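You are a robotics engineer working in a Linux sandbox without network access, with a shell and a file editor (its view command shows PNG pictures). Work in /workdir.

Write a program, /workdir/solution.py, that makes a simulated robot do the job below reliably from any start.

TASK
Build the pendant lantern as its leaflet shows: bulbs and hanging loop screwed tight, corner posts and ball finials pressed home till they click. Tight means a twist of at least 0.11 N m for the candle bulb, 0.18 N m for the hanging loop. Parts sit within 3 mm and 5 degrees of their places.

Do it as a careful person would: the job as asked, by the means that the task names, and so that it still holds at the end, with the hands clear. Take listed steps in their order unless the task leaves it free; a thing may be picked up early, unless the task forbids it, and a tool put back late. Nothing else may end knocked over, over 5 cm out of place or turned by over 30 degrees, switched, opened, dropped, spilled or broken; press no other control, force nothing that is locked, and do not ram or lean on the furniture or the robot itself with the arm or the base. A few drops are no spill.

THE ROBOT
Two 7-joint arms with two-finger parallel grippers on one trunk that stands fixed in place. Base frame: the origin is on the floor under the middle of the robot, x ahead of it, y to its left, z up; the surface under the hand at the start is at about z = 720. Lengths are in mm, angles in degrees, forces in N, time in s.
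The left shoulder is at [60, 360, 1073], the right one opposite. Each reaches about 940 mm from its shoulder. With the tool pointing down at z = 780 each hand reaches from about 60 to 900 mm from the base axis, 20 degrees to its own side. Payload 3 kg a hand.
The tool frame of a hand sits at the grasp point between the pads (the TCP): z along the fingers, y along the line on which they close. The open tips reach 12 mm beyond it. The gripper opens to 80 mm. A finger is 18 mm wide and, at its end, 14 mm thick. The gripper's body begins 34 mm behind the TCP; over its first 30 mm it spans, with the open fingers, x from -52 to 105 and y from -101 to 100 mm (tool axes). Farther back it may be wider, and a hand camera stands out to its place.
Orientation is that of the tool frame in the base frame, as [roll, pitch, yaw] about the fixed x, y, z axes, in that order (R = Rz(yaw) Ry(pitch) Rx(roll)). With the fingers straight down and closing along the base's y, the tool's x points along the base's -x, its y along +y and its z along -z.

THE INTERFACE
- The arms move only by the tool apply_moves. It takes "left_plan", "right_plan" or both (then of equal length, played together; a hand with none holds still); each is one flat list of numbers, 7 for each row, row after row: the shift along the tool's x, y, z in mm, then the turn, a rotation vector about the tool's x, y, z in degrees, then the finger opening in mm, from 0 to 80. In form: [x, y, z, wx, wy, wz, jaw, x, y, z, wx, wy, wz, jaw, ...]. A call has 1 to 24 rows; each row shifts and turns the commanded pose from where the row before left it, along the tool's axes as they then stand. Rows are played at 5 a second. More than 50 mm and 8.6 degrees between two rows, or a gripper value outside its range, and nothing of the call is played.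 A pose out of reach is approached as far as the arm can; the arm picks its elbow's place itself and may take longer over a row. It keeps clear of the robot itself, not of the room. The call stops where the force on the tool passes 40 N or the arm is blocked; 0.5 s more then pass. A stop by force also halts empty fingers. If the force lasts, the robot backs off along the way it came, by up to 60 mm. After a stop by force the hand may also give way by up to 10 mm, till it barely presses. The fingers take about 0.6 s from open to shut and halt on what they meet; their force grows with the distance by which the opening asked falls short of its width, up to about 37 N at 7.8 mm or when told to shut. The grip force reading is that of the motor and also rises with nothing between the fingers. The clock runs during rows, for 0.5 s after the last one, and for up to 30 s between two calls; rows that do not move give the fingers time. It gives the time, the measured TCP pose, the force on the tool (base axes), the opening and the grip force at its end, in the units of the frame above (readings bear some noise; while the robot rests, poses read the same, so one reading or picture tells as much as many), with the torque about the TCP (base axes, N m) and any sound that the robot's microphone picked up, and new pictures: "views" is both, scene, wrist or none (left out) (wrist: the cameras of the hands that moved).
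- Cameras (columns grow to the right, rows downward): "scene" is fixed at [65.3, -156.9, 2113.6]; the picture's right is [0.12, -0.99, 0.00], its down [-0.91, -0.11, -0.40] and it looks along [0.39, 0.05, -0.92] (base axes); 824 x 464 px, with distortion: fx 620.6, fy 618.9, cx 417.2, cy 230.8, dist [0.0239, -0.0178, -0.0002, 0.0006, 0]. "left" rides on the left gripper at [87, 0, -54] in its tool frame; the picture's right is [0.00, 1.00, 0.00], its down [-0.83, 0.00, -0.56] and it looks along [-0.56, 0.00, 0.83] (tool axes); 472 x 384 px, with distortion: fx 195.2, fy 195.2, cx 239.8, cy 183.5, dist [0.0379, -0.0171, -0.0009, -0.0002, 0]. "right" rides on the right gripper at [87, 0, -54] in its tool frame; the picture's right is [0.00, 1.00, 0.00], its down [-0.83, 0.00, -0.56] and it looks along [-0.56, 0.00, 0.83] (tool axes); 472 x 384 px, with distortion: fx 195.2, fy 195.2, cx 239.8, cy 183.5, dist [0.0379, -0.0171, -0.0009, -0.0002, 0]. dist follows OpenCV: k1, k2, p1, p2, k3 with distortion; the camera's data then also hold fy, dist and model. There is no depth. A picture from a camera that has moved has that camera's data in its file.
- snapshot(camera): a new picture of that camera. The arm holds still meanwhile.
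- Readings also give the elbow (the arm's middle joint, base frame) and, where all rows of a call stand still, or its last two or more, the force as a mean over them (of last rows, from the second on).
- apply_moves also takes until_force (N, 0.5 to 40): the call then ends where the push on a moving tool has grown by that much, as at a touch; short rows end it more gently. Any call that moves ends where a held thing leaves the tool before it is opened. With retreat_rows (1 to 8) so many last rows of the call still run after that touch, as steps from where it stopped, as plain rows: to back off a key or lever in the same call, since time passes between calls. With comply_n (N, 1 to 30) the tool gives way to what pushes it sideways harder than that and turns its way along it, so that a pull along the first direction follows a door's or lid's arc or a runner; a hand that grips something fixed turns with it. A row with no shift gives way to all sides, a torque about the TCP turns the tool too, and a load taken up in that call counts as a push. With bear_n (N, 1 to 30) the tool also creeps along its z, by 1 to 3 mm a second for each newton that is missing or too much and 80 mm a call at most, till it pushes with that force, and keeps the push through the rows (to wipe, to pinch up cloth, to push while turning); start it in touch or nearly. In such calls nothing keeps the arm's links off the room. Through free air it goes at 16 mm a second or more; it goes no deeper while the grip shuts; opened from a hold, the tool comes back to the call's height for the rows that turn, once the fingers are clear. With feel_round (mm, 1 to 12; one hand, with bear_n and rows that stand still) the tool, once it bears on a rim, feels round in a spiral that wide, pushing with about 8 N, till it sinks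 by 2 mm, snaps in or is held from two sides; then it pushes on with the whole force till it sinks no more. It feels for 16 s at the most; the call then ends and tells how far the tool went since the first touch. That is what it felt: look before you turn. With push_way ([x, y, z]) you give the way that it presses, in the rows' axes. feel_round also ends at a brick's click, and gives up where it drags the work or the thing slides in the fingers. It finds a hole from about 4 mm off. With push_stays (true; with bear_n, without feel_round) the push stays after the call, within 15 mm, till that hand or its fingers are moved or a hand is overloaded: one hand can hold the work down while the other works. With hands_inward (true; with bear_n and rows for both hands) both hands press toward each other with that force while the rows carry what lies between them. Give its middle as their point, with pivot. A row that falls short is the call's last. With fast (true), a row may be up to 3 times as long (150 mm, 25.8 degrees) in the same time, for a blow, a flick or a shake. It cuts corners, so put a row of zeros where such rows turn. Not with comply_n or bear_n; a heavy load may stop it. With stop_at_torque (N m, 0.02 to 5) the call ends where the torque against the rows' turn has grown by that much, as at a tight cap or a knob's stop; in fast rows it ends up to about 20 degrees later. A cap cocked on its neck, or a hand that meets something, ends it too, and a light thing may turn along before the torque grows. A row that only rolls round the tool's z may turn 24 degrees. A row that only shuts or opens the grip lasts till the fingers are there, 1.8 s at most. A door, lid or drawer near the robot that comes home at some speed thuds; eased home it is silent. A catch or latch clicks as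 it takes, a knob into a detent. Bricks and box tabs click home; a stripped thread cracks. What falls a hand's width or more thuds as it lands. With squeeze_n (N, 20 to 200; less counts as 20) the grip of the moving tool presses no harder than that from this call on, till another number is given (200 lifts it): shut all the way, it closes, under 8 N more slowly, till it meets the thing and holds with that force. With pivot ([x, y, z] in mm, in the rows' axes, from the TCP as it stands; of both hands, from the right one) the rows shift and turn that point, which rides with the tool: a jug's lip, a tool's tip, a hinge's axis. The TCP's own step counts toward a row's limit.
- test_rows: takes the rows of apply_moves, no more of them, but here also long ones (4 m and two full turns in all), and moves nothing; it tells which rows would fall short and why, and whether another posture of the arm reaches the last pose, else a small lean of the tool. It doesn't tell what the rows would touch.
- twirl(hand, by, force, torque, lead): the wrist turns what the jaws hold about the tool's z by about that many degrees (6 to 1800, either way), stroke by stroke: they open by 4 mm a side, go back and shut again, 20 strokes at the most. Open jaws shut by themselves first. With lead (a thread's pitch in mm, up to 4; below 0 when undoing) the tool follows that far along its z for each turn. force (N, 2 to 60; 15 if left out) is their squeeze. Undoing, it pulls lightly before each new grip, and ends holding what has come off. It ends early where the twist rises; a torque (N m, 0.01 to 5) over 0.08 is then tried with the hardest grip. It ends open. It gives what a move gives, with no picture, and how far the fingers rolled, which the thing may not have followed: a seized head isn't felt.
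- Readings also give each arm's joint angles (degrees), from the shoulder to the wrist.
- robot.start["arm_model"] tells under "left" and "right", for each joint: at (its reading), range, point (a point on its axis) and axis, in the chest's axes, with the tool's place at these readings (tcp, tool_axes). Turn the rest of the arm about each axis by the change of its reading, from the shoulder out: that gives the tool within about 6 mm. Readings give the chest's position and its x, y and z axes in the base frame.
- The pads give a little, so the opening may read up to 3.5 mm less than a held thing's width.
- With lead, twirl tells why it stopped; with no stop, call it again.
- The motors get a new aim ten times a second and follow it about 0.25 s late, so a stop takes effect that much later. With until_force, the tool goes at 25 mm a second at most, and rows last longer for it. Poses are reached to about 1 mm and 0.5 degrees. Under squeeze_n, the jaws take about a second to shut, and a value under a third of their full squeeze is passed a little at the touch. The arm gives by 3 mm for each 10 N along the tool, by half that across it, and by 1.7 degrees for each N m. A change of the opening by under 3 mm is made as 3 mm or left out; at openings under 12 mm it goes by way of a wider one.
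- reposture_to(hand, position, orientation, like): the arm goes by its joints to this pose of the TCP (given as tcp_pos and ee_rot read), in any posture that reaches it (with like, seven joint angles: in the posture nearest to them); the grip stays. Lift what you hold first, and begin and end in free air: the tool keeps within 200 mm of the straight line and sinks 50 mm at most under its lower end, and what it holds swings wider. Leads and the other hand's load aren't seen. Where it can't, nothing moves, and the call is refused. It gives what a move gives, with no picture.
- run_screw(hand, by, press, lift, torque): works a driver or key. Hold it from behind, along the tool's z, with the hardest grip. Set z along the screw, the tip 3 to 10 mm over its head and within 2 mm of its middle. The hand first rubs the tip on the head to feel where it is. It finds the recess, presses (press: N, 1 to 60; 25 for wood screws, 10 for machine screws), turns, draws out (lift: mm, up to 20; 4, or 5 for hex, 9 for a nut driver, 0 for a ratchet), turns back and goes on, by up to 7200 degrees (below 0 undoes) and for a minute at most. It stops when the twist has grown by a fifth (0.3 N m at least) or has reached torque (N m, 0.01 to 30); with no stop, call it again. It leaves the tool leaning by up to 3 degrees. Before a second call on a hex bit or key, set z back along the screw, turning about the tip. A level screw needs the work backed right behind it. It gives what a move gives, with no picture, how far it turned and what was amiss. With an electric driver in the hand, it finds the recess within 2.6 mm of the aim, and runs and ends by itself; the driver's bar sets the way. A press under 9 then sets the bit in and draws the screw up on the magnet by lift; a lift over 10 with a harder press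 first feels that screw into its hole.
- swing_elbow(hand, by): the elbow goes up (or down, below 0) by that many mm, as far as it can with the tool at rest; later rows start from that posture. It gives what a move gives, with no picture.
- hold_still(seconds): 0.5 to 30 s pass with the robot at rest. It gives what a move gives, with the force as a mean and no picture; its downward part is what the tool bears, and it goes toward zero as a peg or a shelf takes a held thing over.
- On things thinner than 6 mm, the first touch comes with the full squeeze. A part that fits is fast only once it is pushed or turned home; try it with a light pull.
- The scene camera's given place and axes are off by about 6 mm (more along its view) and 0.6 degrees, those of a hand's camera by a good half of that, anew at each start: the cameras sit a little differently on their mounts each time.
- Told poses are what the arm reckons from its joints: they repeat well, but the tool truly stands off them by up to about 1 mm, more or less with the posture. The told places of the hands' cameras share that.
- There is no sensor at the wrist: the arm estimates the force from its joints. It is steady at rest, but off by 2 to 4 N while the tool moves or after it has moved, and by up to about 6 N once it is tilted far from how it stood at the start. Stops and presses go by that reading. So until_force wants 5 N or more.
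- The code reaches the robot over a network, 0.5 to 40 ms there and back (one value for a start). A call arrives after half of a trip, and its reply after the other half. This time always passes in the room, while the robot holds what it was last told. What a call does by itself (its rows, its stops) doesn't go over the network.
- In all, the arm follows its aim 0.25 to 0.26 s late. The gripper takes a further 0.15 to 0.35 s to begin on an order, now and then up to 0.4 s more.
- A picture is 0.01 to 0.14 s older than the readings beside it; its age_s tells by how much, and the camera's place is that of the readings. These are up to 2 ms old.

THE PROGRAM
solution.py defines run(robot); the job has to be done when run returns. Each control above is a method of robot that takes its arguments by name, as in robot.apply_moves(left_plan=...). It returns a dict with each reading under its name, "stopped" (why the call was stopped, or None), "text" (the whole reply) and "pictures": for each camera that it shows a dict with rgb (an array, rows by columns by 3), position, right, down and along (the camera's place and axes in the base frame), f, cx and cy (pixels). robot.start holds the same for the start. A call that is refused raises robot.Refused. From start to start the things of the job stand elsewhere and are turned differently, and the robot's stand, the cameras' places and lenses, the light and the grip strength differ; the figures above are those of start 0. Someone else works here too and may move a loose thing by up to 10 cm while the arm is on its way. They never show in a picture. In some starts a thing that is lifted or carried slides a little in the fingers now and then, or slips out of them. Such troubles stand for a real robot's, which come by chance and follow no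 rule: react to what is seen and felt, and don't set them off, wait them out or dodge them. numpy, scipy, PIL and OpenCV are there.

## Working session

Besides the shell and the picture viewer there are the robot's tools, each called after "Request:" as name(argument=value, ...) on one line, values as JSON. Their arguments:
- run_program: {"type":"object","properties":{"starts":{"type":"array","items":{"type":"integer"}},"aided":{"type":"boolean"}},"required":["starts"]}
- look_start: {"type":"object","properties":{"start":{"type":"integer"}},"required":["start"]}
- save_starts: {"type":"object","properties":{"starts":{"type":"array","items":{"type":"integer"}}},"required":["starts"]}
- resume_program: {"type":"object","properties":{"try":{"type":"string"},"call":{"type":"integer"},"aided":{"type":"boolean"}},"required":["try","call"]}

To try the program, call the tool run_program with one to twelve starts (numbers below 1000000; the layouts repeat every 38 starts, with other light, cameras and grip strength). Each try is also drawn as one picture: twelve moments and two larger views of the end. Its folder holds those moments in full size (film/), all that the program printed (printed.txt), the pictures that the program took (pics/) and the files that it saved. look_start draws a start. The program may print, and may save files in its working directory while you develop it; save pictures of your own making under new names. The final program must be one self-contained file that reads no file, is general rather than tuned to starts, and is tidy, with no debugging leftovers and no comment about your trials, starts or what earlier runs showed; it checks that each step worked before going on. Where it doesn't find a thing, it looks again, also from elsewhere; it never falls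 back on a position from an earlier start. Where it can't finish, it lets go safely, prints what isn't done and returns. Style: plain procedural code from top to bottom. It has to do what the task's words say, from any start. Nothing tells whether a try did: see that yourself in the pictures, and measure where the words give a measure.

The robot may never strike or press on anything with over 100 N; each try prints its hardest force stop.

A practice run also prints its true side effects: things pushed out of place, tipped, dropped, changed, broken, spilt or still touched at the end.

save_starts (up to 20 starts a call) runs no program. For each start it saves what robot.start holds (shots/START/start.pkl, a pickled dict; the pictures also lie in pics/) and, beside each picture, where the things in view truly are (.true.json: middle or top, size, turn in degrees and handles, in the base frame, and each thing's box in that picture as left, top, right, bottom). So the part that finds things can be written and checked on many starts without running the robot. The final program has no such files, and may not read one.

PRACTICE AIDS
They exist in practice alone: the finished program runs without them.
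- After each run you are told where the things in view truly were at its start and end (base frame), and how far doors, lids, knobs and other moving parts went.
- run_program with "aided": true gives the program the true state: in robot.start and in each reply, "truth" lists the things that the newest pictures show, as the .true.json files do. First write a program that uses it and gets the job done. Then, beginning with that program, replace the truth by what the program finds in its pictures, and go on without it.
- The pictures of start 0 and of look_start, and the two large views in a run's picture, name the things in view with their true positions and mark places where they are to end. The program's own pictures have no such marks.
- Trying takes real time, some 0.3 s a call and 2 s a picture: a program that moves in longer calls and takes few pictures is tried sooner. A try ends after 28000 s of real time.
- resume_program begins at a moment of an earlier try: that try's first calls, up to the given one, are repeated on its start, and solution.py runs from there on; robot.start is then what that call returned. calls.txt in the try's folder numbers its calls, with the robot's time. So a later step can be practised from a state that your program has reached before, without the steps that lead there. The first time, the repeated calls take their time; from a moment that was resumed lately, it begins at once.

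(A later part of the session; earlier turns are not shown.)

```bash
cd /workdir; ls runs/* runs/002_start0/*; cut -c1-400 runs/002_start0/printed.txt; head runs/002_start0/calls.txt
```

```text
runs/002_start0/calls.txt
runs/002_start0/film.png
runs/002_start0/printed.txt
runs/002_start0/solution.py

runs/002_start0:
calls.txt
film
film.png
pics
printed.txt
solution.py

runs/002_start0/film:
00_0s.png
01_6s.png
02_6s.png
03_11s.png
04_18s.png
05_18s.png
06_23s.png
07_23s.png
08_29s.png
09_32s.png
10_32s.png
11_32s.png

runs/002_start0/pics:
000_left.json
000_left.png
000_right.json
000_right.png
000_scene.json
000_scene.png
003_right.json
003_right.png
006_right.json
006_right.png
008_right.json
008_right.png
010_right.json
010_right.png
013_right.json
013_right.png
015_right.json
015_right.png
017_right.json
017_right.png
019_right.json
019_right.png
022_right.json
022_right.png
024_right.json
024_right.png
027_right.json
027_right.png
029_right.json
029_right.png
031_right.json
031_right.png
034_right.json
034_right.png
036_scene.json
036_scene.png
[{"name": "lantern base", "centre": [675.0, -150.0, 765.0], "size": [170.0, 170.0, 90.0], "yaw": -90.0, "tilt": 0, "foot_top_z": [720.0, 810.0]}, {"name": "drip cup", "centre": [587.0, -451.0, 726.0], "size": [40.0, 40.0, 12.0], "yaw": 118.0, "tilt": 0, "foot_top_z": [720.0, 732.0]}, {"name": "candle sleeve", "centre": [541.0, -382.0, 747.0], "size": [24.0, 24.0, 55.0], "yaw": 169.0, "tilt": 0, "f
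left [ 500.  400. 1100.] [499.8, 400.4, 1100.3] [-179.8, 0.1, 180.0] [3.1, -19.9, -7.8, 135.2, -2.7, 64.4, -3.0] None 1.9
time: 1.9
left_tcp_pos: [499.8, 400.4, 1100.3]
left_ee_rot: [-179.8, 0.1, 180.0]
left_force: [0.0, -2.3, 0.1]
left_wrist_torque: [0.4, -0.1, -0.11]
left_grip_width: 80.0
left_finger_force: 0.0
left_joint angles: [3.1, -19.9, -7.8, 135.2, -2.7, 64.4, -3.0]
left_elbow: [29.9, 373.1, 1397.8]
right_tcp_pos: [526.1, -301.0, 1078.7]
right_ee_rot: [180.0, 0.0, 180.0]
right_force: [-0.9, 0.7, -0.2]
right_wrist_torque: [-0.29, -0.11, -0.15]
right_grip_width: 80.0
right_finger_force: 0.1
right_joint angles: [3.0, -13.7, 4.0, 132.6, 1.1, 61.1, 6.4]
right_elbow: [65.1, -353.9, 1399.1]
left joints allow a turn about the tool's z of: [250.0, -130.0]
chest position: [0.4, -0.2, 1073.0]
chest axes: [[1.0, 0.0001, -0.0003], [-0.0001, 1.0, 0.0002], [0.0003, -0.0002, 1.0]]
dict_keys(['stopped', 'text', 'time', 'left_tcp_pos', 'left_ee_rot', 'left_force', 'left_wrist_torque', 'left_grip_width', 'left_finger_force', 'left_joint angles', 'left_elbow', 'right_tcp_pos', 'right_ee_rot', 'right_force', 'right_wrist_torque', 'right_grip_width', 'right_finger_force', 'right_joint angles', 'right_elbow', "left joints allow a turn about the tool's z of", 'chest position', 'che
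right [ 760.   40. 1050.] [759.3, 39.7, 1050.5] [-179.8, 19.8, -179.8] [24.9, 41.8, 10.5, 65.5, -20.7, 57.6, 40.4] None 4.5
dict_keys(['stopped', 'text', 'taken', 'truth', 'pictures']) taken
right [ 850.  110. 1000.] [797.5, 68.7, 1029.2] [-179.9, 20.1, 179.7] [29.9, 64.7, 8.7, 28.1, -19.7, 71.0, 36.4] None 5.9
dict_keys(['stopped', 'text', 'taken', 'truth', 'pictures']) taken
right [ 850.  -50. 1000.] [850.5, -48.8, 1000.0] [179.7, 20.1, -179.9] [20.4, 55.8, 4.8, 48.7, -13.3, 57.4, 27.7] None 7.8
dict_keys(['stopped', 'text', 'taken', 'truth', 'pictures']) taken
right [830. 110. 930.] [842.3, 5.2, 974.6] [179.8, 19.9, -179.9] [26.0, 70.2, 2.7, 26.1, -12.2, 66.1, 29.6] None 9.6
dict_keys(['stopped', 'text', 'taken', 'truth', 'pictures']) taken
right [830. -50. 930.] [830.0, -49.1, 930.4] [179.7, 20.1, -179.9] [25.2, 52.8, -3.4, 64.3, -7.0, 44.6, 27.6] None 10.9
dict_keys(['stopped', 'text', 'taken', 'truth', 'pictures']) taken
right [860. 110. 860.] [838.8, 0.1, 907.5] [-179.9, 16.8, -179.8] [27.0, 74.2, -2.9, 27.4, -5.3, 63.5, 28.2] None 12.3
dict_keys(['stopped', 'text', 'taken', 'truth', 'pictures']) taken
right [860. -50. 860.] [839.9, -4.8, 904.4] [-179.9, 16.3, -179.9] [26.7, 74.5, -3.0, 27.1, -4.9, 63.8, 27.7] None 13.1
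dict_keys(['stopped', 'text', 'taken', 'truth', 'pictures']) taken
right [ 720. -150.  870.] [719.0, -149.7, 869.5] [179.9, 0.0, 179.8] [21.7, 38.6, -4.7, 92.9, 4.0, 48.5, 15.5] None 15.2
dict_keys(['stopped', 'text', 'taken', 'truth', 'pictures']) taken
right [740.  78. 850.] [738.6, 78.2, 850.2] [-179.9, 0.3, -179.8] [39.0, 78.0, -23.3, 26.3, 23.1, 77.5, 28.6] None 18.4
dict_keys(['stopped', 'text', 'taken', 'truth', 'pictures']) taken
right [ 560. -210.  800.] [560.3, -209.9, 799.8] [180.0, 0.2, 179.8] [68.0, 37.5, -47.4, 128.4, 50.9, 35.2, -17.7] None 21.3
dict_keys(['stopped', 'text', 'taken', 'truth', 'pictures']) taken
right [ 520. -540.  800.] [520.8, -539.8, 800.9] [179.8, -0.4, -180.0] [35.1, 36.3, -51.1, 133.2, 53.9, 35.0, -58.3] None 23.4
dict_keys(['stopped', 'text', 'taken', 'truth', 'pictures']) taken
right [ 600. -420.  800.] [599.6, -419.9, 799.0] [-179.8, -0.1, 179.7] [44.5, 40.9, -48.2, 124.0, 51.7, 38.3, -40.3] None 24.8
dict_keys(['stopped', 'text', 'taken', 'truth', 'pictures']) taken
right [ 750. -565.  790.] [751.8, -563.9, 792.0] [-179.9, 0.0, -179.7] [15.2, 62.9, -43.6, 79.4, 47.2, 56.5, -39.2] None 27.0
dict_keys(['stopped', 'text', 'taken', 'truth', 'pictures']) taken
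right [ 750. -400.  820.] [749.2, -401.0, 818.8] [179.9, 0.2, -179.7] [33.3, 56.1, -45.9, 90.1, 47.1, 54.5, -28.7] None 29.1
dict_keys(['stopped', 'text', 'taken', 'truth', 'pictures']) taken
right [ 400. -600. 1100.] [400.3, -597.4, 1100.5] [179.9, 0.3, 179.9] [92.9, 36.2, -134.9, 138.3, 26.6, 70.9, -57.2] None 31.9
[{"name": "lantern base", "centre": [675.0, -150.0, 765.0], "size": [170.0, 170.0, 90.0], "yaw": -90.0, "tilt": 0, "foot_top_z": [720.0, 810.0]}, {"name": "drip cup", "centre": [587.0, -451.0, 726.0], "size": [40.0, 40.0, 12.0], "yaw": 118.0, "tilt": 0, "foot_top_z": [720.0, 732.0]}, {"name": "candle sleeve", "centre": [541.0, -382.0, 747.0], "size": [24.0, 24.0, 55.0], "yaw": 169.0, "tilt": 0, "f
1 1.9 s apply_moves
2 4.5 s apply_moves
3 4.5 s snapshot
4 5.9 s apply_moves
5 5.9 s snapshot
6 7.8 s apply_moves
7 7.8 s snapshot
8 9.6 s apply_moves
9 9.7 s snapshot
10 10.9 s apply_moves
```

View /workdir/runs/002_start0/film.png

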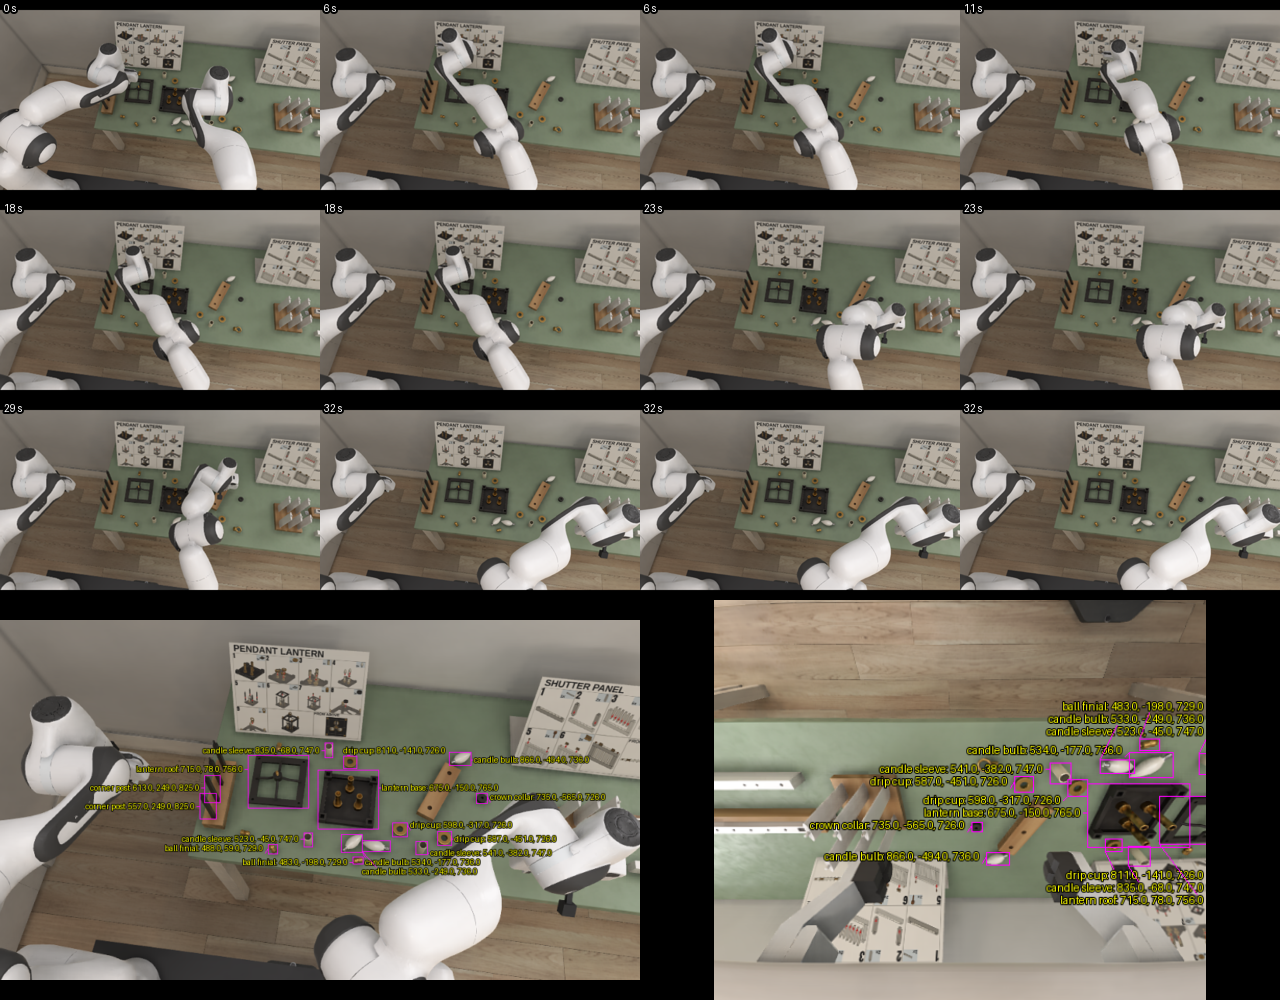

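```bash
cd /workdir; cat > mont.py <<'E'
import cv2,numpy as np,sys,glob
def mont(files,out,cols=2,scale=2,rot=False,crop=None,label=True):
    ims=[]
    for f in files:
        im=cv2.imread(f) if isinstance(f,str) else f
        if crop: im=im[crop[1]:crop[3],crop[0]:crop[2]]
        if rot: im=im[::-1,::-1]
        im=cv2.resize(im,None,fx=scale,fy=scale,interpolation=cv2.INTER_CUBIC if scale>=1 else cv2.INTER_AREA)
        if label and isinstance(f,str): cv2.putText(im,f.split('/')[-1][:-4],(3,14),0,0.5,(0,255,255),1)
        ims.append(im)
    H=max(i.shape[0] for i in ims);W=max(i.shape[1] for i in ims)
    ims=[cv2.copyMakeBorder(i,0,H-i.shape[0],0,W-i.shape[1],0) for i in ims]
    while len(ims)%cols: ims.append(np.zeros_like(ims[0]))
    cv2.imwrite(out,np.vstack([np.hstack(ims[i:i+cols]) for i in range(0,len(ims),cols)]))
E
python3 -c "
from mont import *
d='runs/002_start0/pics/'
mont([d+'015_right.png'],'v/a.png',1,4,True,crop=(70,30,420,330))
mont([d+'%03d_right.png'%i for i in (19,22,24,27,31,34)],'v/b.png',2,2,False,crop=(20,0,450,290))
"
```

```text
(no output)
```

View /workdir/v/a.png

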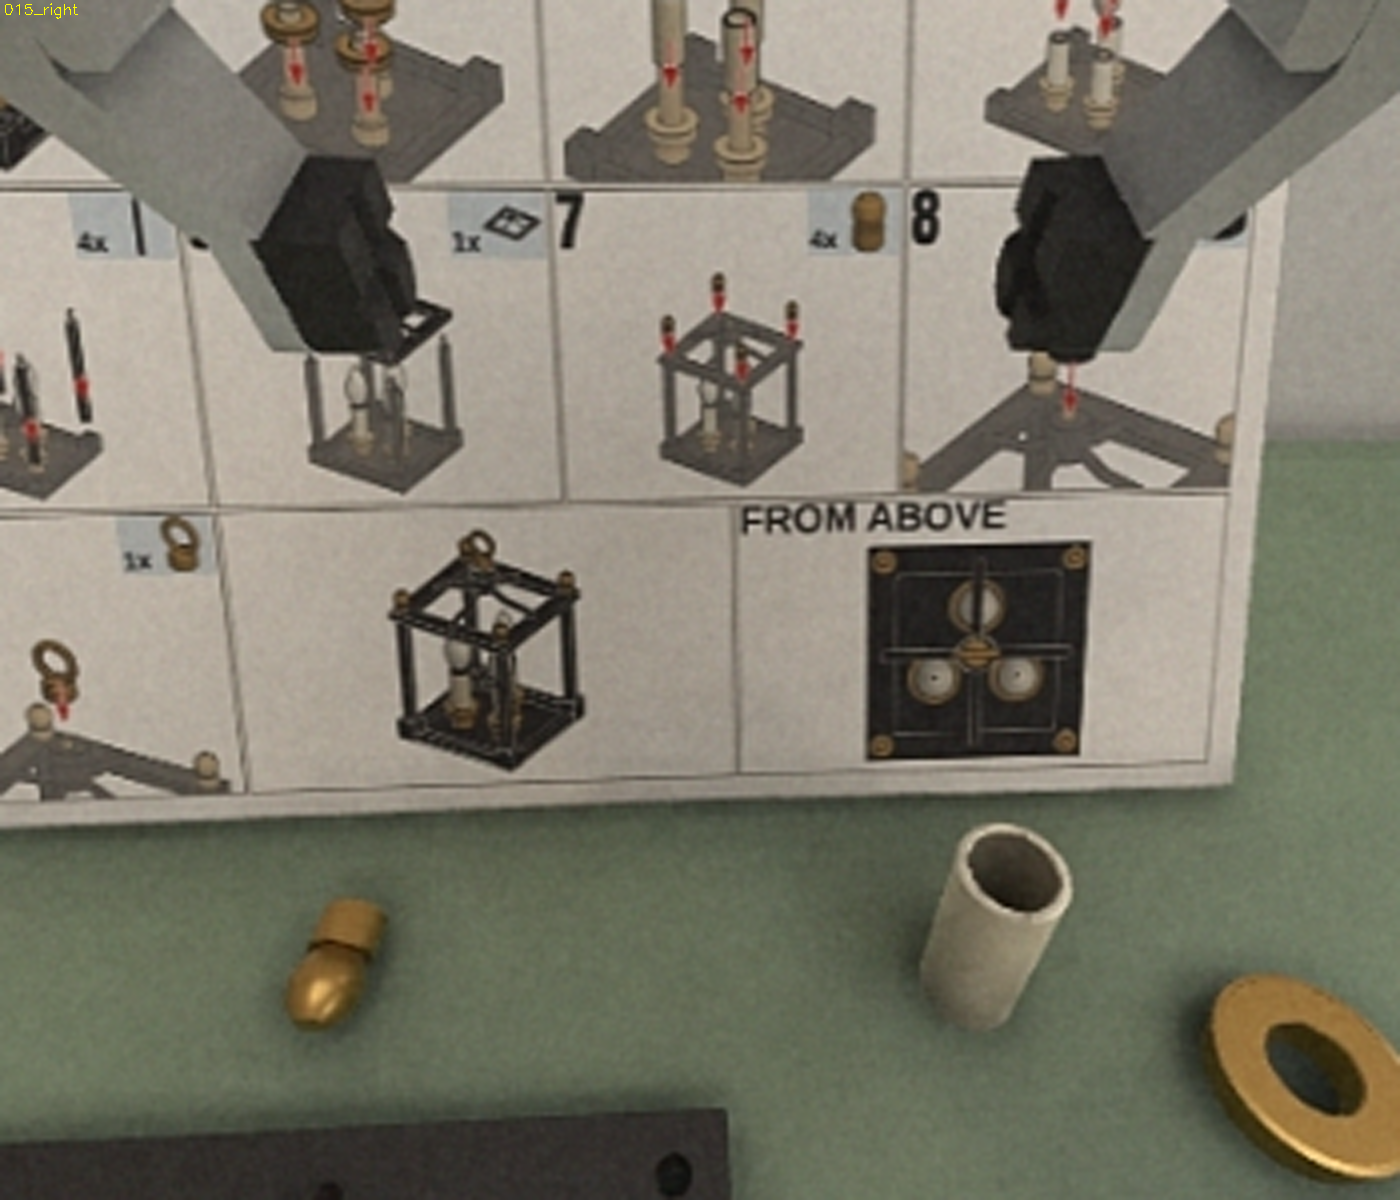

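View /workdir/v/b.png

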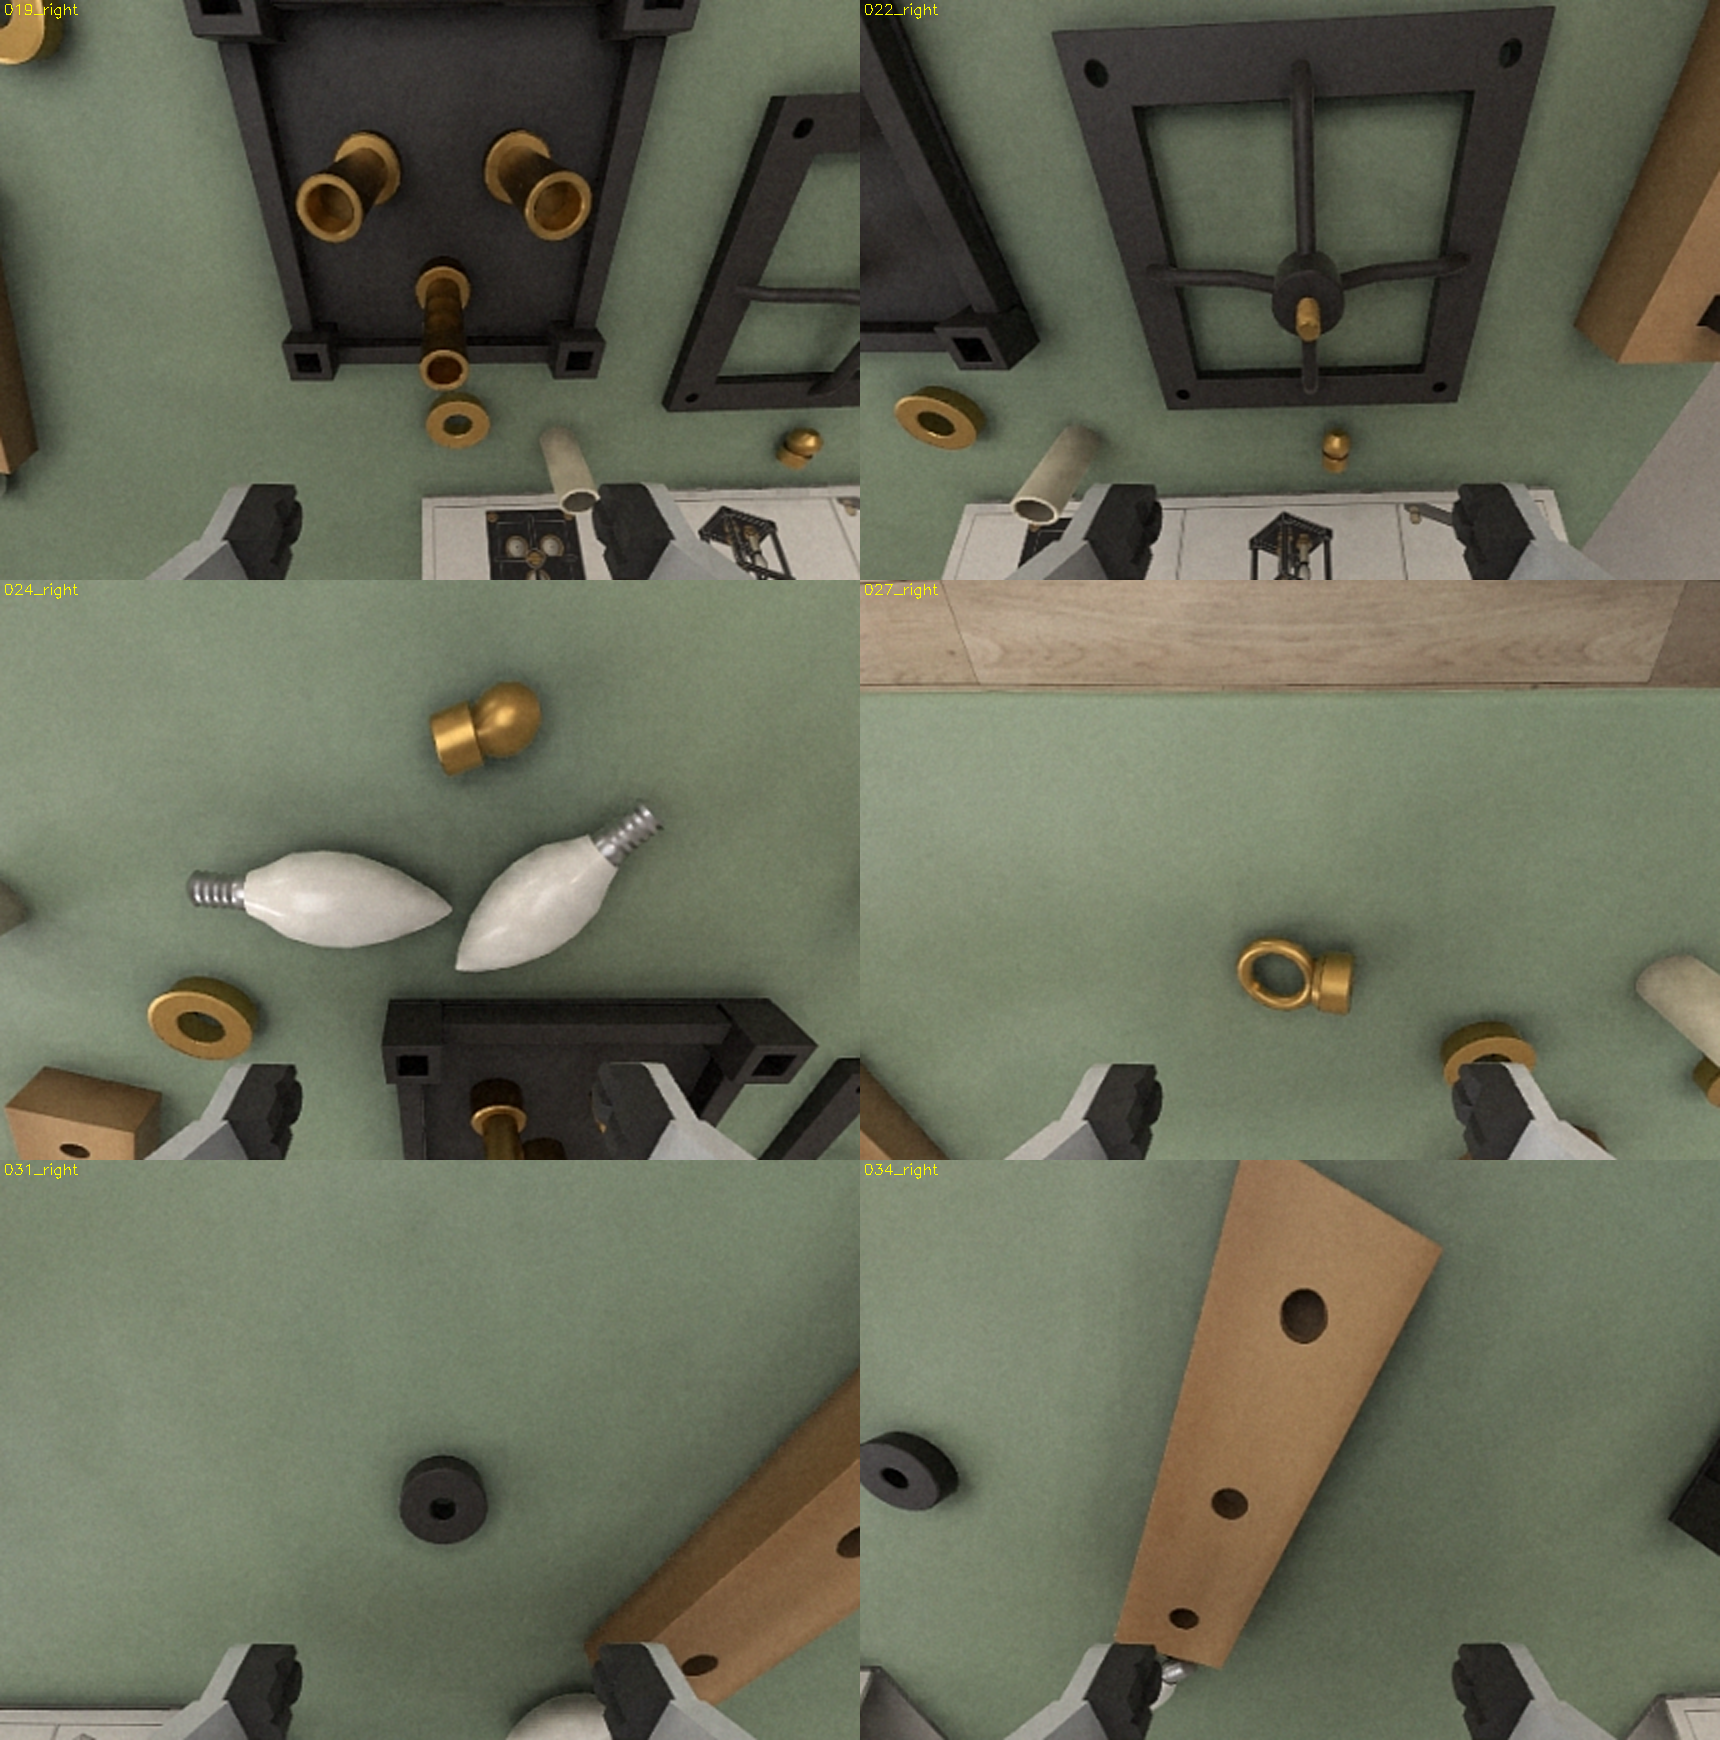

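```bash
cd /workdir; python3 -c "
from mont import *
d='runs/002_start0/pics/'
mont([d+'008_right.png',d+'010_right.png'],'v/a.png',2,2.6,True,crop=(100,90,400,345))
mont([f'shots/{s}/pics/000_scene.png' for s in range(10,20)],'v/b.png',2,0.9,False,crop=(0,0,824,400),label=False)
"
python3 - <<'E'
import json,glob,numpy as np
for s in range(20):
    d={}
    for f in glob.glob(f'/workdir/shots/{s}/pics/*.true.json'):
        for t in json.load(open(f))['things']: d[(t['name'],tuple(t['centre']))]=t
    g=lambda n:[t for k,t in sorted(d.items()) if k[0]==n]
    f=lambda n,y=0:' '.join('%d,%d'%tuple(t['centre'][:2])+(('/%d'%t['yaw']) if y else '') for t in g(n))
    print(s,'B',f('lantern base',1),'R',f('lantern roof',1),'P',f('corner post',1),'bulb',f('candle bulb'),'fin',f('ball finial'),'col',f('crown collar'),'sl',f('candle sleeve'),'cup',f('drip cup'))
    print('    ',set((t['name'][-6:],t['tilt'],t['centre'][2],tuple(t['size'])) for t in d.values())-(known if s else set()))
    known=(known if s else set())|set((t['name'][-6:],t['tilt'],t['centre'][2],tuple(t['size'])) for t in d.values())
E
```

```text
0 B 675,-150/-90 R 715,78/-88 P 557,249/-89 613,249/-89 bulb 533,-249 534,-177 866,-494 fin 483,-198 488,59 col 735,-565 sl 523,-45 541,-382 835,-68 cup 587,-451 598,-317 811,-141
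     {('r post', 0, 825.0, (12.0, 12.0, 195.0)), ('ip cup', 0, 726.0, (40.0, 40.0, 12.0)), ('finial', 88, 729.0, (18.0, 18.0, 28.0)), ('e bulb', 97, 736.0, (32.0, 32.0, 85.0)), ('collar', 0, 726.0, (31.0, 31.0, 12.0)), ('n roof', 0, 756.0, (170.0, 170.0, 72.0)), ('n base', 0, 765.0, (170.0, 170.0, 90.0)), ('finial', 86, 729.0, (18.0, 18.0, 28.0)), ('sleeve', 0, 747.0, (24.0, 24.0, 55.0))}
1 B 607,-17/178 R 582,261/-98 P 490,433/-90 546,433/-90 bulb 356,-175 464,-180 612,-181 fin 391,349 744,157 col 400,-286 sl 502,-329 573,-369 659,109 cup 384,-115 413,184 451,110
     set()
2 B 547,-34/0 R 516,170/-89 P 321,313/-89 377,313/-89 bulb 476,-215 548,-167 632,-178 fin 374,217 540,349 col 343,-72 sl 262,-114 357,-133 512,-266 cup 364,-245 480,-463 693,-169
     set()
3 B 701,-58/89 R 779,173/-90 P 586,324/-95 642,319/-95 bulb 544,-263 689,-433 901,-283 fin 555,-117 570,135 col 619,-298 sl 546,35 553,-353 824,-146 cup 575,-164 667,-227 832,28
     set()
4 B 661,63/-83 R 718,271/-88 P 497,438/-98 553,430/-98 bulb 498,-7 558,-61 599,-162 fin 477,247 515,145 col 612,-382 sl 474,89 478,-212 817,-193 cup 547,-133 639,-199 832,78
     set()
5 B 627,-8/-82 R 660,215/-175 P 592,387/-93 648,384/-93 bulb 404,-243 614,-156 738,-204 fin 421,293 435,-71 col 815,-254 sl 443,35 702,-162 762,-26 cup 464,127 691,-447 820,-167
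     set()
6 B 675,-68/5 R 600,161/-83 P 586,341/-95 642,336/-95 bulb 480,-313 744,-394 759,-337 fin 449,-220 472,-14 col 518,-135 sl 614,-234 704,-474 724,-244 cup 429,-279 462,-414 526,-241
     {('e bulb', 90, 736.0, (32.0, 32.0, 85.0))}
7 B 680,-81/-92 R 716,162/-87 P 605,321/-93 661,318/-93 bulb 563,-235 624,-370 902,-370 fin 507,101 585,157 col 809,-77 sl 496,-140 527,-81 679,-237 cup 545,-8 709,-463 792,-242
     set()
8 B 570,-77/-94 R 594,125/-90 P 522,268/-83 578,275/-83 bulb 384,-155 737,-134 740,-501 fin 433,118 440,259 col 474,-317 sl 387,18 504,-545 737,-446 cup 448,-234 625,-319 746,-379
     set()
9 B 725,-4/-81 R 801,215/-88 P 675,363/-81 730,372/-81 bulb 745,-178 773,-443 811,-200 fin 526,278 579,-127 col 701,-154 sl 647,-155 691,-231 714,-411 cup 553,-22 609,-250 878,-206
     set()
10 B 675,0/-90 R 624,219/-94 P 582,373/-89 638,374/-89 bulb 477,-38 678,-238 722,-404 fin 492,372 518,79 col 761,-148 sl 463,155 480,-181 832,-100 cup 490,-86 565,-408 858,-191
     {('e bulb', 87, 735.0, (32.0, 32.0, 85.0))}
11 B 716,-47/179 R 675,159/-168 P 591,334/-92 647,332/-92 bulb 761,-415 770,-231 857,-203 fin 501,-23 591,-213 col 590,-69 sl 590,-137 659,-433 661,-201 cup 512,45 529,-140 917,-309
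     set()
12 B 663,-1/-79 R 651,212/-81 P 560,372/-81 615,380/-81 bulb 421,-284 473,-97 664,-440 fin 438,35 465,380 col 697,-214 sl 494,-206 646,-134 789,-138 cup 476,-26 552,-234 823,-220
     {('e bulb', 84, 735.0, (32.0, 32.0, 85.0))}
13 B 534,-154/87 R 639,89/-63 P 547,274/-87 603,277/-87 bulb 400,-238 440,-482 747,-450 fin 431,90 470,34 col 714,-122 sl 403,-160 433,-314 701,-183 cup 546,-322 747,-279 894,-219
     set()
14 B 662,-136/-86 R 713,100/-88 P 572,276/-89 628,277/-89 bulb 502,-487 594,-270 805,-417 fin 510,116 570,106 col 796,-203 sl 488,-331 569,13 777,-276 cup 715,-321 810,-91 834,-342
     set()
15 B 616,-170/-88 R 700,36/90 P 605,206/-79 660,217/-79 bulb 586,-348 810,-362 810,-236 fin 439,-71 499,-304 col 808,-478 sl 432,-379 551,-558 668,-296 cup 457,4 458,-576 766,-113
     set()
16 B 685,66/-94 R 681,268/-94 P 533,435/-93 589,432/-93 bulb 724,-194 810,-289 897,-123 fin 489,79 533,-9 col 551,-103 sl 714,-117 723,-382 804,-188 cup 495,-194 870,-84 885,-203
     {('e bulb', 100, 735.0, (32.0, 32.0, 85.0))}
17 B 744,14/89 R 726,213/-91 P 610,361/-89 665,362/-89 bulb 606,19 703,-416 843,-124 fin 524,-73 621,87 col 536,-133 sl 486,-15 613,-97 763,-404 cup 494,-243 573,164 635,-255
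     set()
18 B 621,-149/106 R 705,65/-90 P 603,224/-97 659,217/-97 bulb 731,-292 745,-387 858,-394 fin 486,223 558,-14 col 848,-140 sl 479,-352 598,-304 600,-358 cup 538,-328 626,-543 765,-253
     set()
19 B 565,-121/99 R 590,141/-86 P 532,283/-89 588,284/-89 bulb 385,-462 526,-304 694,-259 fin 388,-178 719,42 col 364,-293 sl 437,-332 474,-532 735,-189 cup 390,-399 432,30 726,-405
     set()
```

View /workdir/v/a.png

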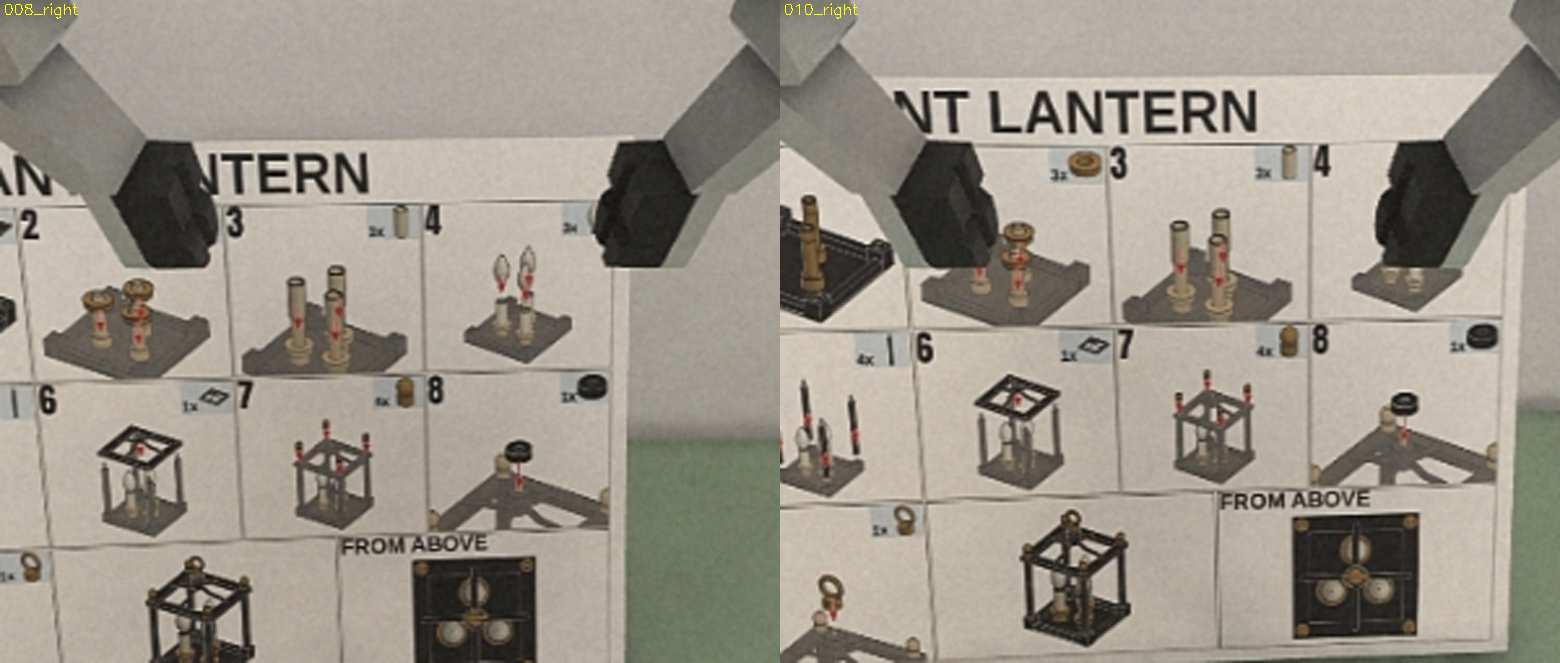

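View /workdir/v/b.png

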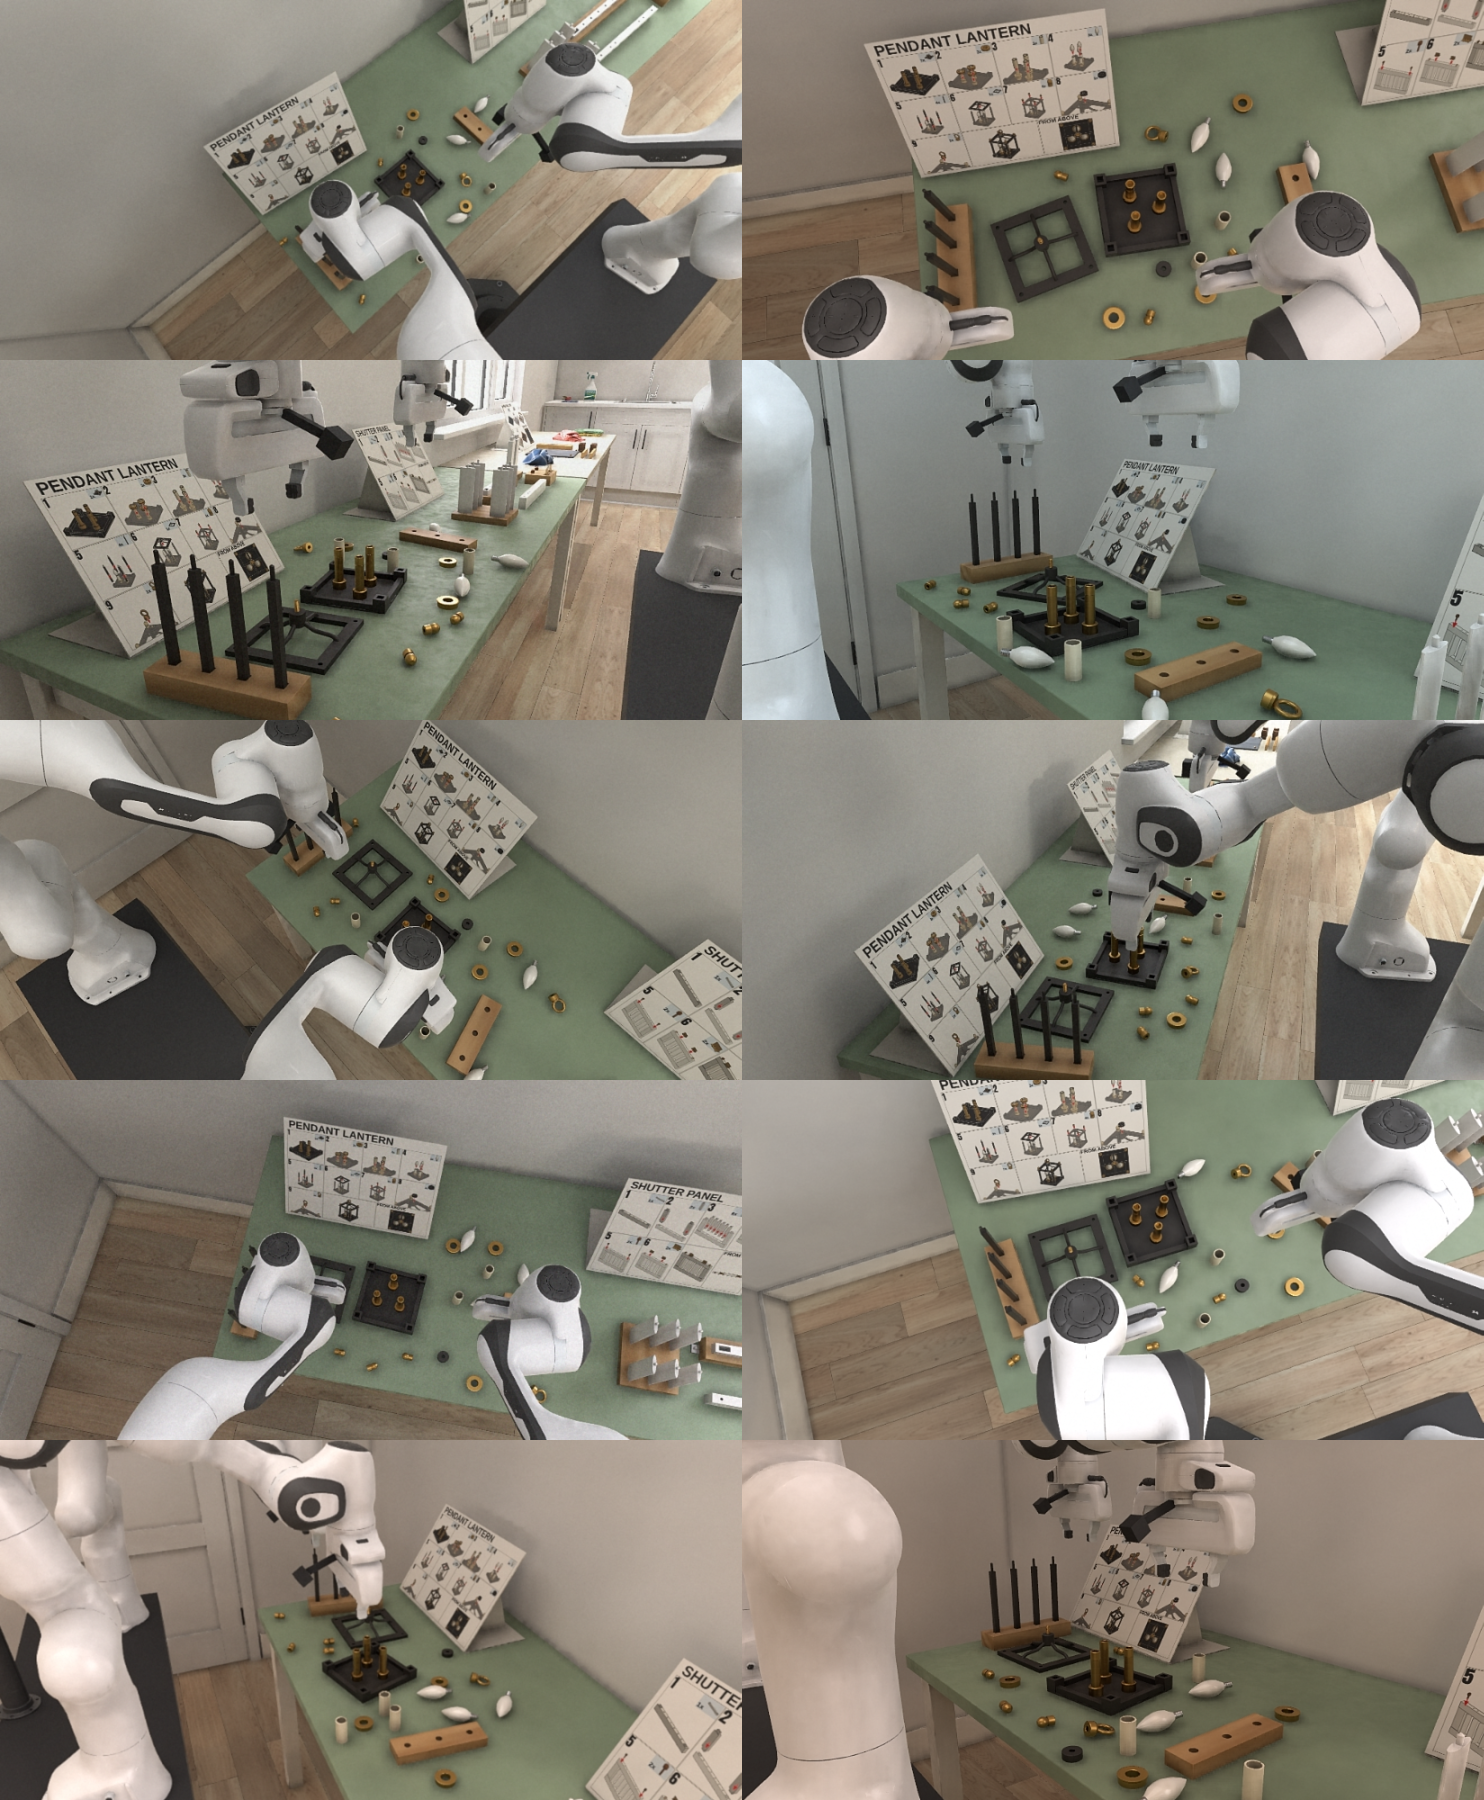

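```bash
cd /workdir; python3 - <<'E'
import pickle,numpy as np,cv2
from scipy.spatial.transform import Rotation as Rot
np.set_printoptions(precision=2,suppress=True,linewidth=200)
for s in range(20):
    st=pickle.load(open(f'shots/{s}/start.pkl','rb'))
    for h in ('left','right'):
        c=st['pictures'][h];R=Rot.from_euler('xyz',st[h+'_ee_rot'],degrees=True).as_matrix();p=np.array(st[h+'_tcp_pos'])
        g=cv2.cvtColor(c['rgb'],cv2.COLOR_RGB2GRAY).astype(float)
        print(s,h[0],c['rgb'].shape[:2],c['f'],c['cx'],c['cy'],R.T@(c['position']-p),R.T@c['along']*100,p,'sharp %.0f mean %.0f'%(np.percentile(np.abs(np.diff(g,axis=1)),99.8),g.mean()))
E
python3 -c "
from mont import *
mont([f'shots/{s}/pics/000_{h}.png' for s in range(1,11) for h in ('left','right')],'v/b.png',4,0.9,False,label=False)
"; pip list 2>/dev/null | head -50
```

```text
0 l (384, 472) 195.2 239.8 183.5 [ 86.6  -0.2 -54.3] [-56.16   0.04  82.74] [ 623.3  141.4 1010.5] sharp 43 mean 117
0 r (384, 472) 195.2 239.8 183.5 [ 85.9  -0.1 -55.2] [-56.18   0.05  82.73] [ 525.9 -300.8 1078.9] sharp 83 mean 141
1 l (384, 472) 195.2 239.8 183.5 [ 87.4   0.1 -53.7] [-56.25   0.01  82.68] [ 550.6  276.3 1013.8] sharp 99 mean 121
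1 r (384, 472) 195.2 239.8 183.5 [ 86.3  -0.5 -55.2] [-56.23  -0.01  82.7 ] [ 646.5 -259.4 1070.2] sharp 67 mean 128
2 l (384, 472) 195.2 239.8 183.5 [ 86.2  -0.5 -54.1] [-56.32  -0.01  82.64] [524.8 292.7 995.5] sharp 62 mean 125
2 r (384, 472) 195.2 239.8 183.5 [ 86.1   0.9 -55.3] [-56.32  -0.02  82.63] [ 589.7 -294.1 1032.7] sharp 54 mean 132
3 l (384, 472) 195.2 239.8 183.5 [ 87.09  -0.1  -53.75] [-56.25  -0.15  82.67] [ 486.3  211.6 1016.5] sharp 62 mean 144
3 r (384, 472) 195.2 239.8 183.5 [ 86.51  -0.7  -55.4 ] [-56.22  -0.22  82.7 ] [ 584.2 -201.1 1037.7] sharp 61 mean 142
4 l (384, 472) 195.2 239.8 183.5 [ 87.1  -0.1 -53.9] [-56.27   0.    82.67] [ 546.   265.6 1050.9] sharp 67 mean 126
4 r (384, 472) 195.2 239.8 183.5 [ 86.5   -0.8  -54.95] [-56.3   -0.08  82.65] [ 559.1 -223.1 1078.1] sharp 88 mean 143
5 l (384, 472) 195.2 239.8 183.5 [ 86.4    0.45 -54.15] [-56.18   0.02  82.74] [ 560.   265.5 1082.2] sharp 133 mean 157
5 r (384, 472) 195.2 239.8 183.5 [ 87.1   0.3 -54.9] [-56.17   0.02  82.73] [ 496.7 -227.1 1028.3] sharp 53 mean 138
6 l (384, 472) 195.2 239.8 183.5 [ 86.7    0.01 -54.  ] [-56.23   0.22  82.69] [ 602.5  238.8 1071.7] sharp 108 mean 144
6 r (384, 472) 195.2 239.8 183.5 [ 86.5   -0.6  -55.15] [-56.23   0.27  82.71] [ 518.4 -269.3 1063.9] sharp 57 mean 125
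7 l (384, 472) 195.2 239.8 183.5 [ 86.6   0.1 -53.9] [-56.13  -0.13  82.76] [ 576.4  289.  1074.9] sharp 54 mean 138
7 r (384, 472) 195.2 239.8 183.5 [ 87.1  -0.3 -54.6] [-56.13  -0.15  82.76] [ 546.2 -195.2  986.4] sharp 62 mean 141
8 l (384, 472) 195.2 239.8 183.5 [ 86.01   0.3  -52.95] [-56.16   0.03  82.74] [ 532.4  194.7 1010. ] sharp 42 mean 131
8 r (384, 472) 195.2 239.8 183.5 [ 87.2   -0.45 -55.  ] [-56.23  -0.02  82.7 ] [ 489.2 -358.3  981.3] sharp 65 mean 137
9 l (384, 472) 195.2 239.8 183.5 [ 86.7    0.45 -53.6 ] [-56.23  -0.07  82.69] [ 463.7  247.7 1051.2] sharp 62 mean 117
9 r (384, 472) 195.2 239.8 183.5 [ 87.3   0.7 -55.2] [-56.2   -0.02  82.72] [ 640.1 -151.4 1005.8] sharp 45 mean 103
10 l (384, 472) 195.2 239.8 183.5 [ 87.2    0.45 -53.9 ] [-56.26  -0.2   82.67] [ 631.4  289.4 1004.2] sharp 69 mean 129
10 r (384, 472) 195.2 239.8 183.5 [ 87.    -0.85 -55.1 ] [-56.24  -0.21  82.68] [ 535.  -142.5 1069.8] sharp 49 mean 137
11 l (384, 472) 195.2 239.8 183.5 [ 86.2   -0.45 -54.  ] [-56.19   0.05  82.72] [ 486.3  275.5 1054.1] sharp 69 mean 147
11 r (384, 472) 195.2 239.8 183.5 [ 86.6    0.75 -54.45] [-56.17  -0.01  82.73] [ 500.8 -172.2 1019.6] sharp 63 mean 141
12 l (384, 472) 195.2 239.8 183.5 [ 86.71   0.4  -54.05] [-56.19   0.1   82.73] [579.1 341.2 998.4] sharp 47 mean 133
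12 r (384, 472) 195.2 239.8 183.5 [ 87.6  -0.  -55.1] [-56.25  -0.05  82.68] [ 620.1 -206.  1007.4] sharp 69 mean 146
13 l (384, 472) 195.2 239.8 183.5 [ 87.1    0.15 -53.7 ] [-56.2    0.09  82.71] [ 626.9  207.1 1000.2] sharp 88 mean 129
13 r (384, 472) 195.2 239.8 183.5 [ 87.   -0.4 -55. ] [-56.15  -0.01  82.75] [ 615.7 -320.8 1054. ] sharp 78 mean 135
14 l (384, 472) 195.2 239.8 183.5 [ 86.  -0. -54.] [-56.4    0.11  82.58] [ 550.1  105.9 1063.4] sharp 82 mean 131
14 r (384, 472) 195.2 239.8 183.5 [ 86.5    1.05 -54.8 ] [-56.35   0.06  82.61] [ 467.3 -260.3  986.8] sharp 61 mean 149
15 l (384, 472) 195.2 239.8 183.5 [ 86.7   0.5 -54. ] [-56.38  -0.04  82.59] [ 514.5  118.4 1023.9] sharp 89 mean 127
15 r (384, 472) 195.2 239.8 183.5 [ 87.3   0.3 -55.4] [-56.33  -0.06  82.63] [ 514.  -442.9 1074.9] sharp 48 mean 116
16 l (384, 472) 195.2 239.8 183.5 [ 86.39   0.65 -53.95] [-56.18   0.    82.73] [ 573.2  252.  1032.5] sharp 59 mean 142
16 r (384, 472) 195.2 239.8 183.5 [ 86.8   0.2 -55.1] [-56.12   0.03  82.77] [ 586.  -216.  1067.3] sharp 61 mean 149
17 l (384, 472) 195.2 239.8 183.5 [ 86.69  -0.4  -54.05] [-56.16  -0.11  82.74] [ 474.9  220.7 1051.8] sharp 78 mean 160
17 r (384, 472) 195.2 239.8 183.5 [ 85.9  -0.5 -55.3] [-56.17  -0.04  82.73] [ 565.7 -166.8 1046.5] sharp 60 mean 141
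18 l (384, 472) 195.2 239.8 183.5 [ 86.5   0.6 -53.7] [-56.19  -0.01  82.73] [574.5 153.1 991.2] sharp 89 mean 125
18 r (384, 472) 195.2 239.8 183.5 [ 87.    0.1 -54.6] [-56.2   -0.02  82.72] [ 516.8 -331.2 1040.2] sharp 49 mean 134
19 l (384, 472) 195.2 239.8 183.5 [ 87.     0.05 -54.1 ] [-56.29   0.12  82.65] [680.9 138.7 988.3] sharp 96 mean 123
19 r (384, 472) 195.2 239.8 183.5 [ 87.   -0.8 -55.2] [-56.29   0.15  82.65] [ 515.  -364.2  986.2] sharp 48 mean 139
```

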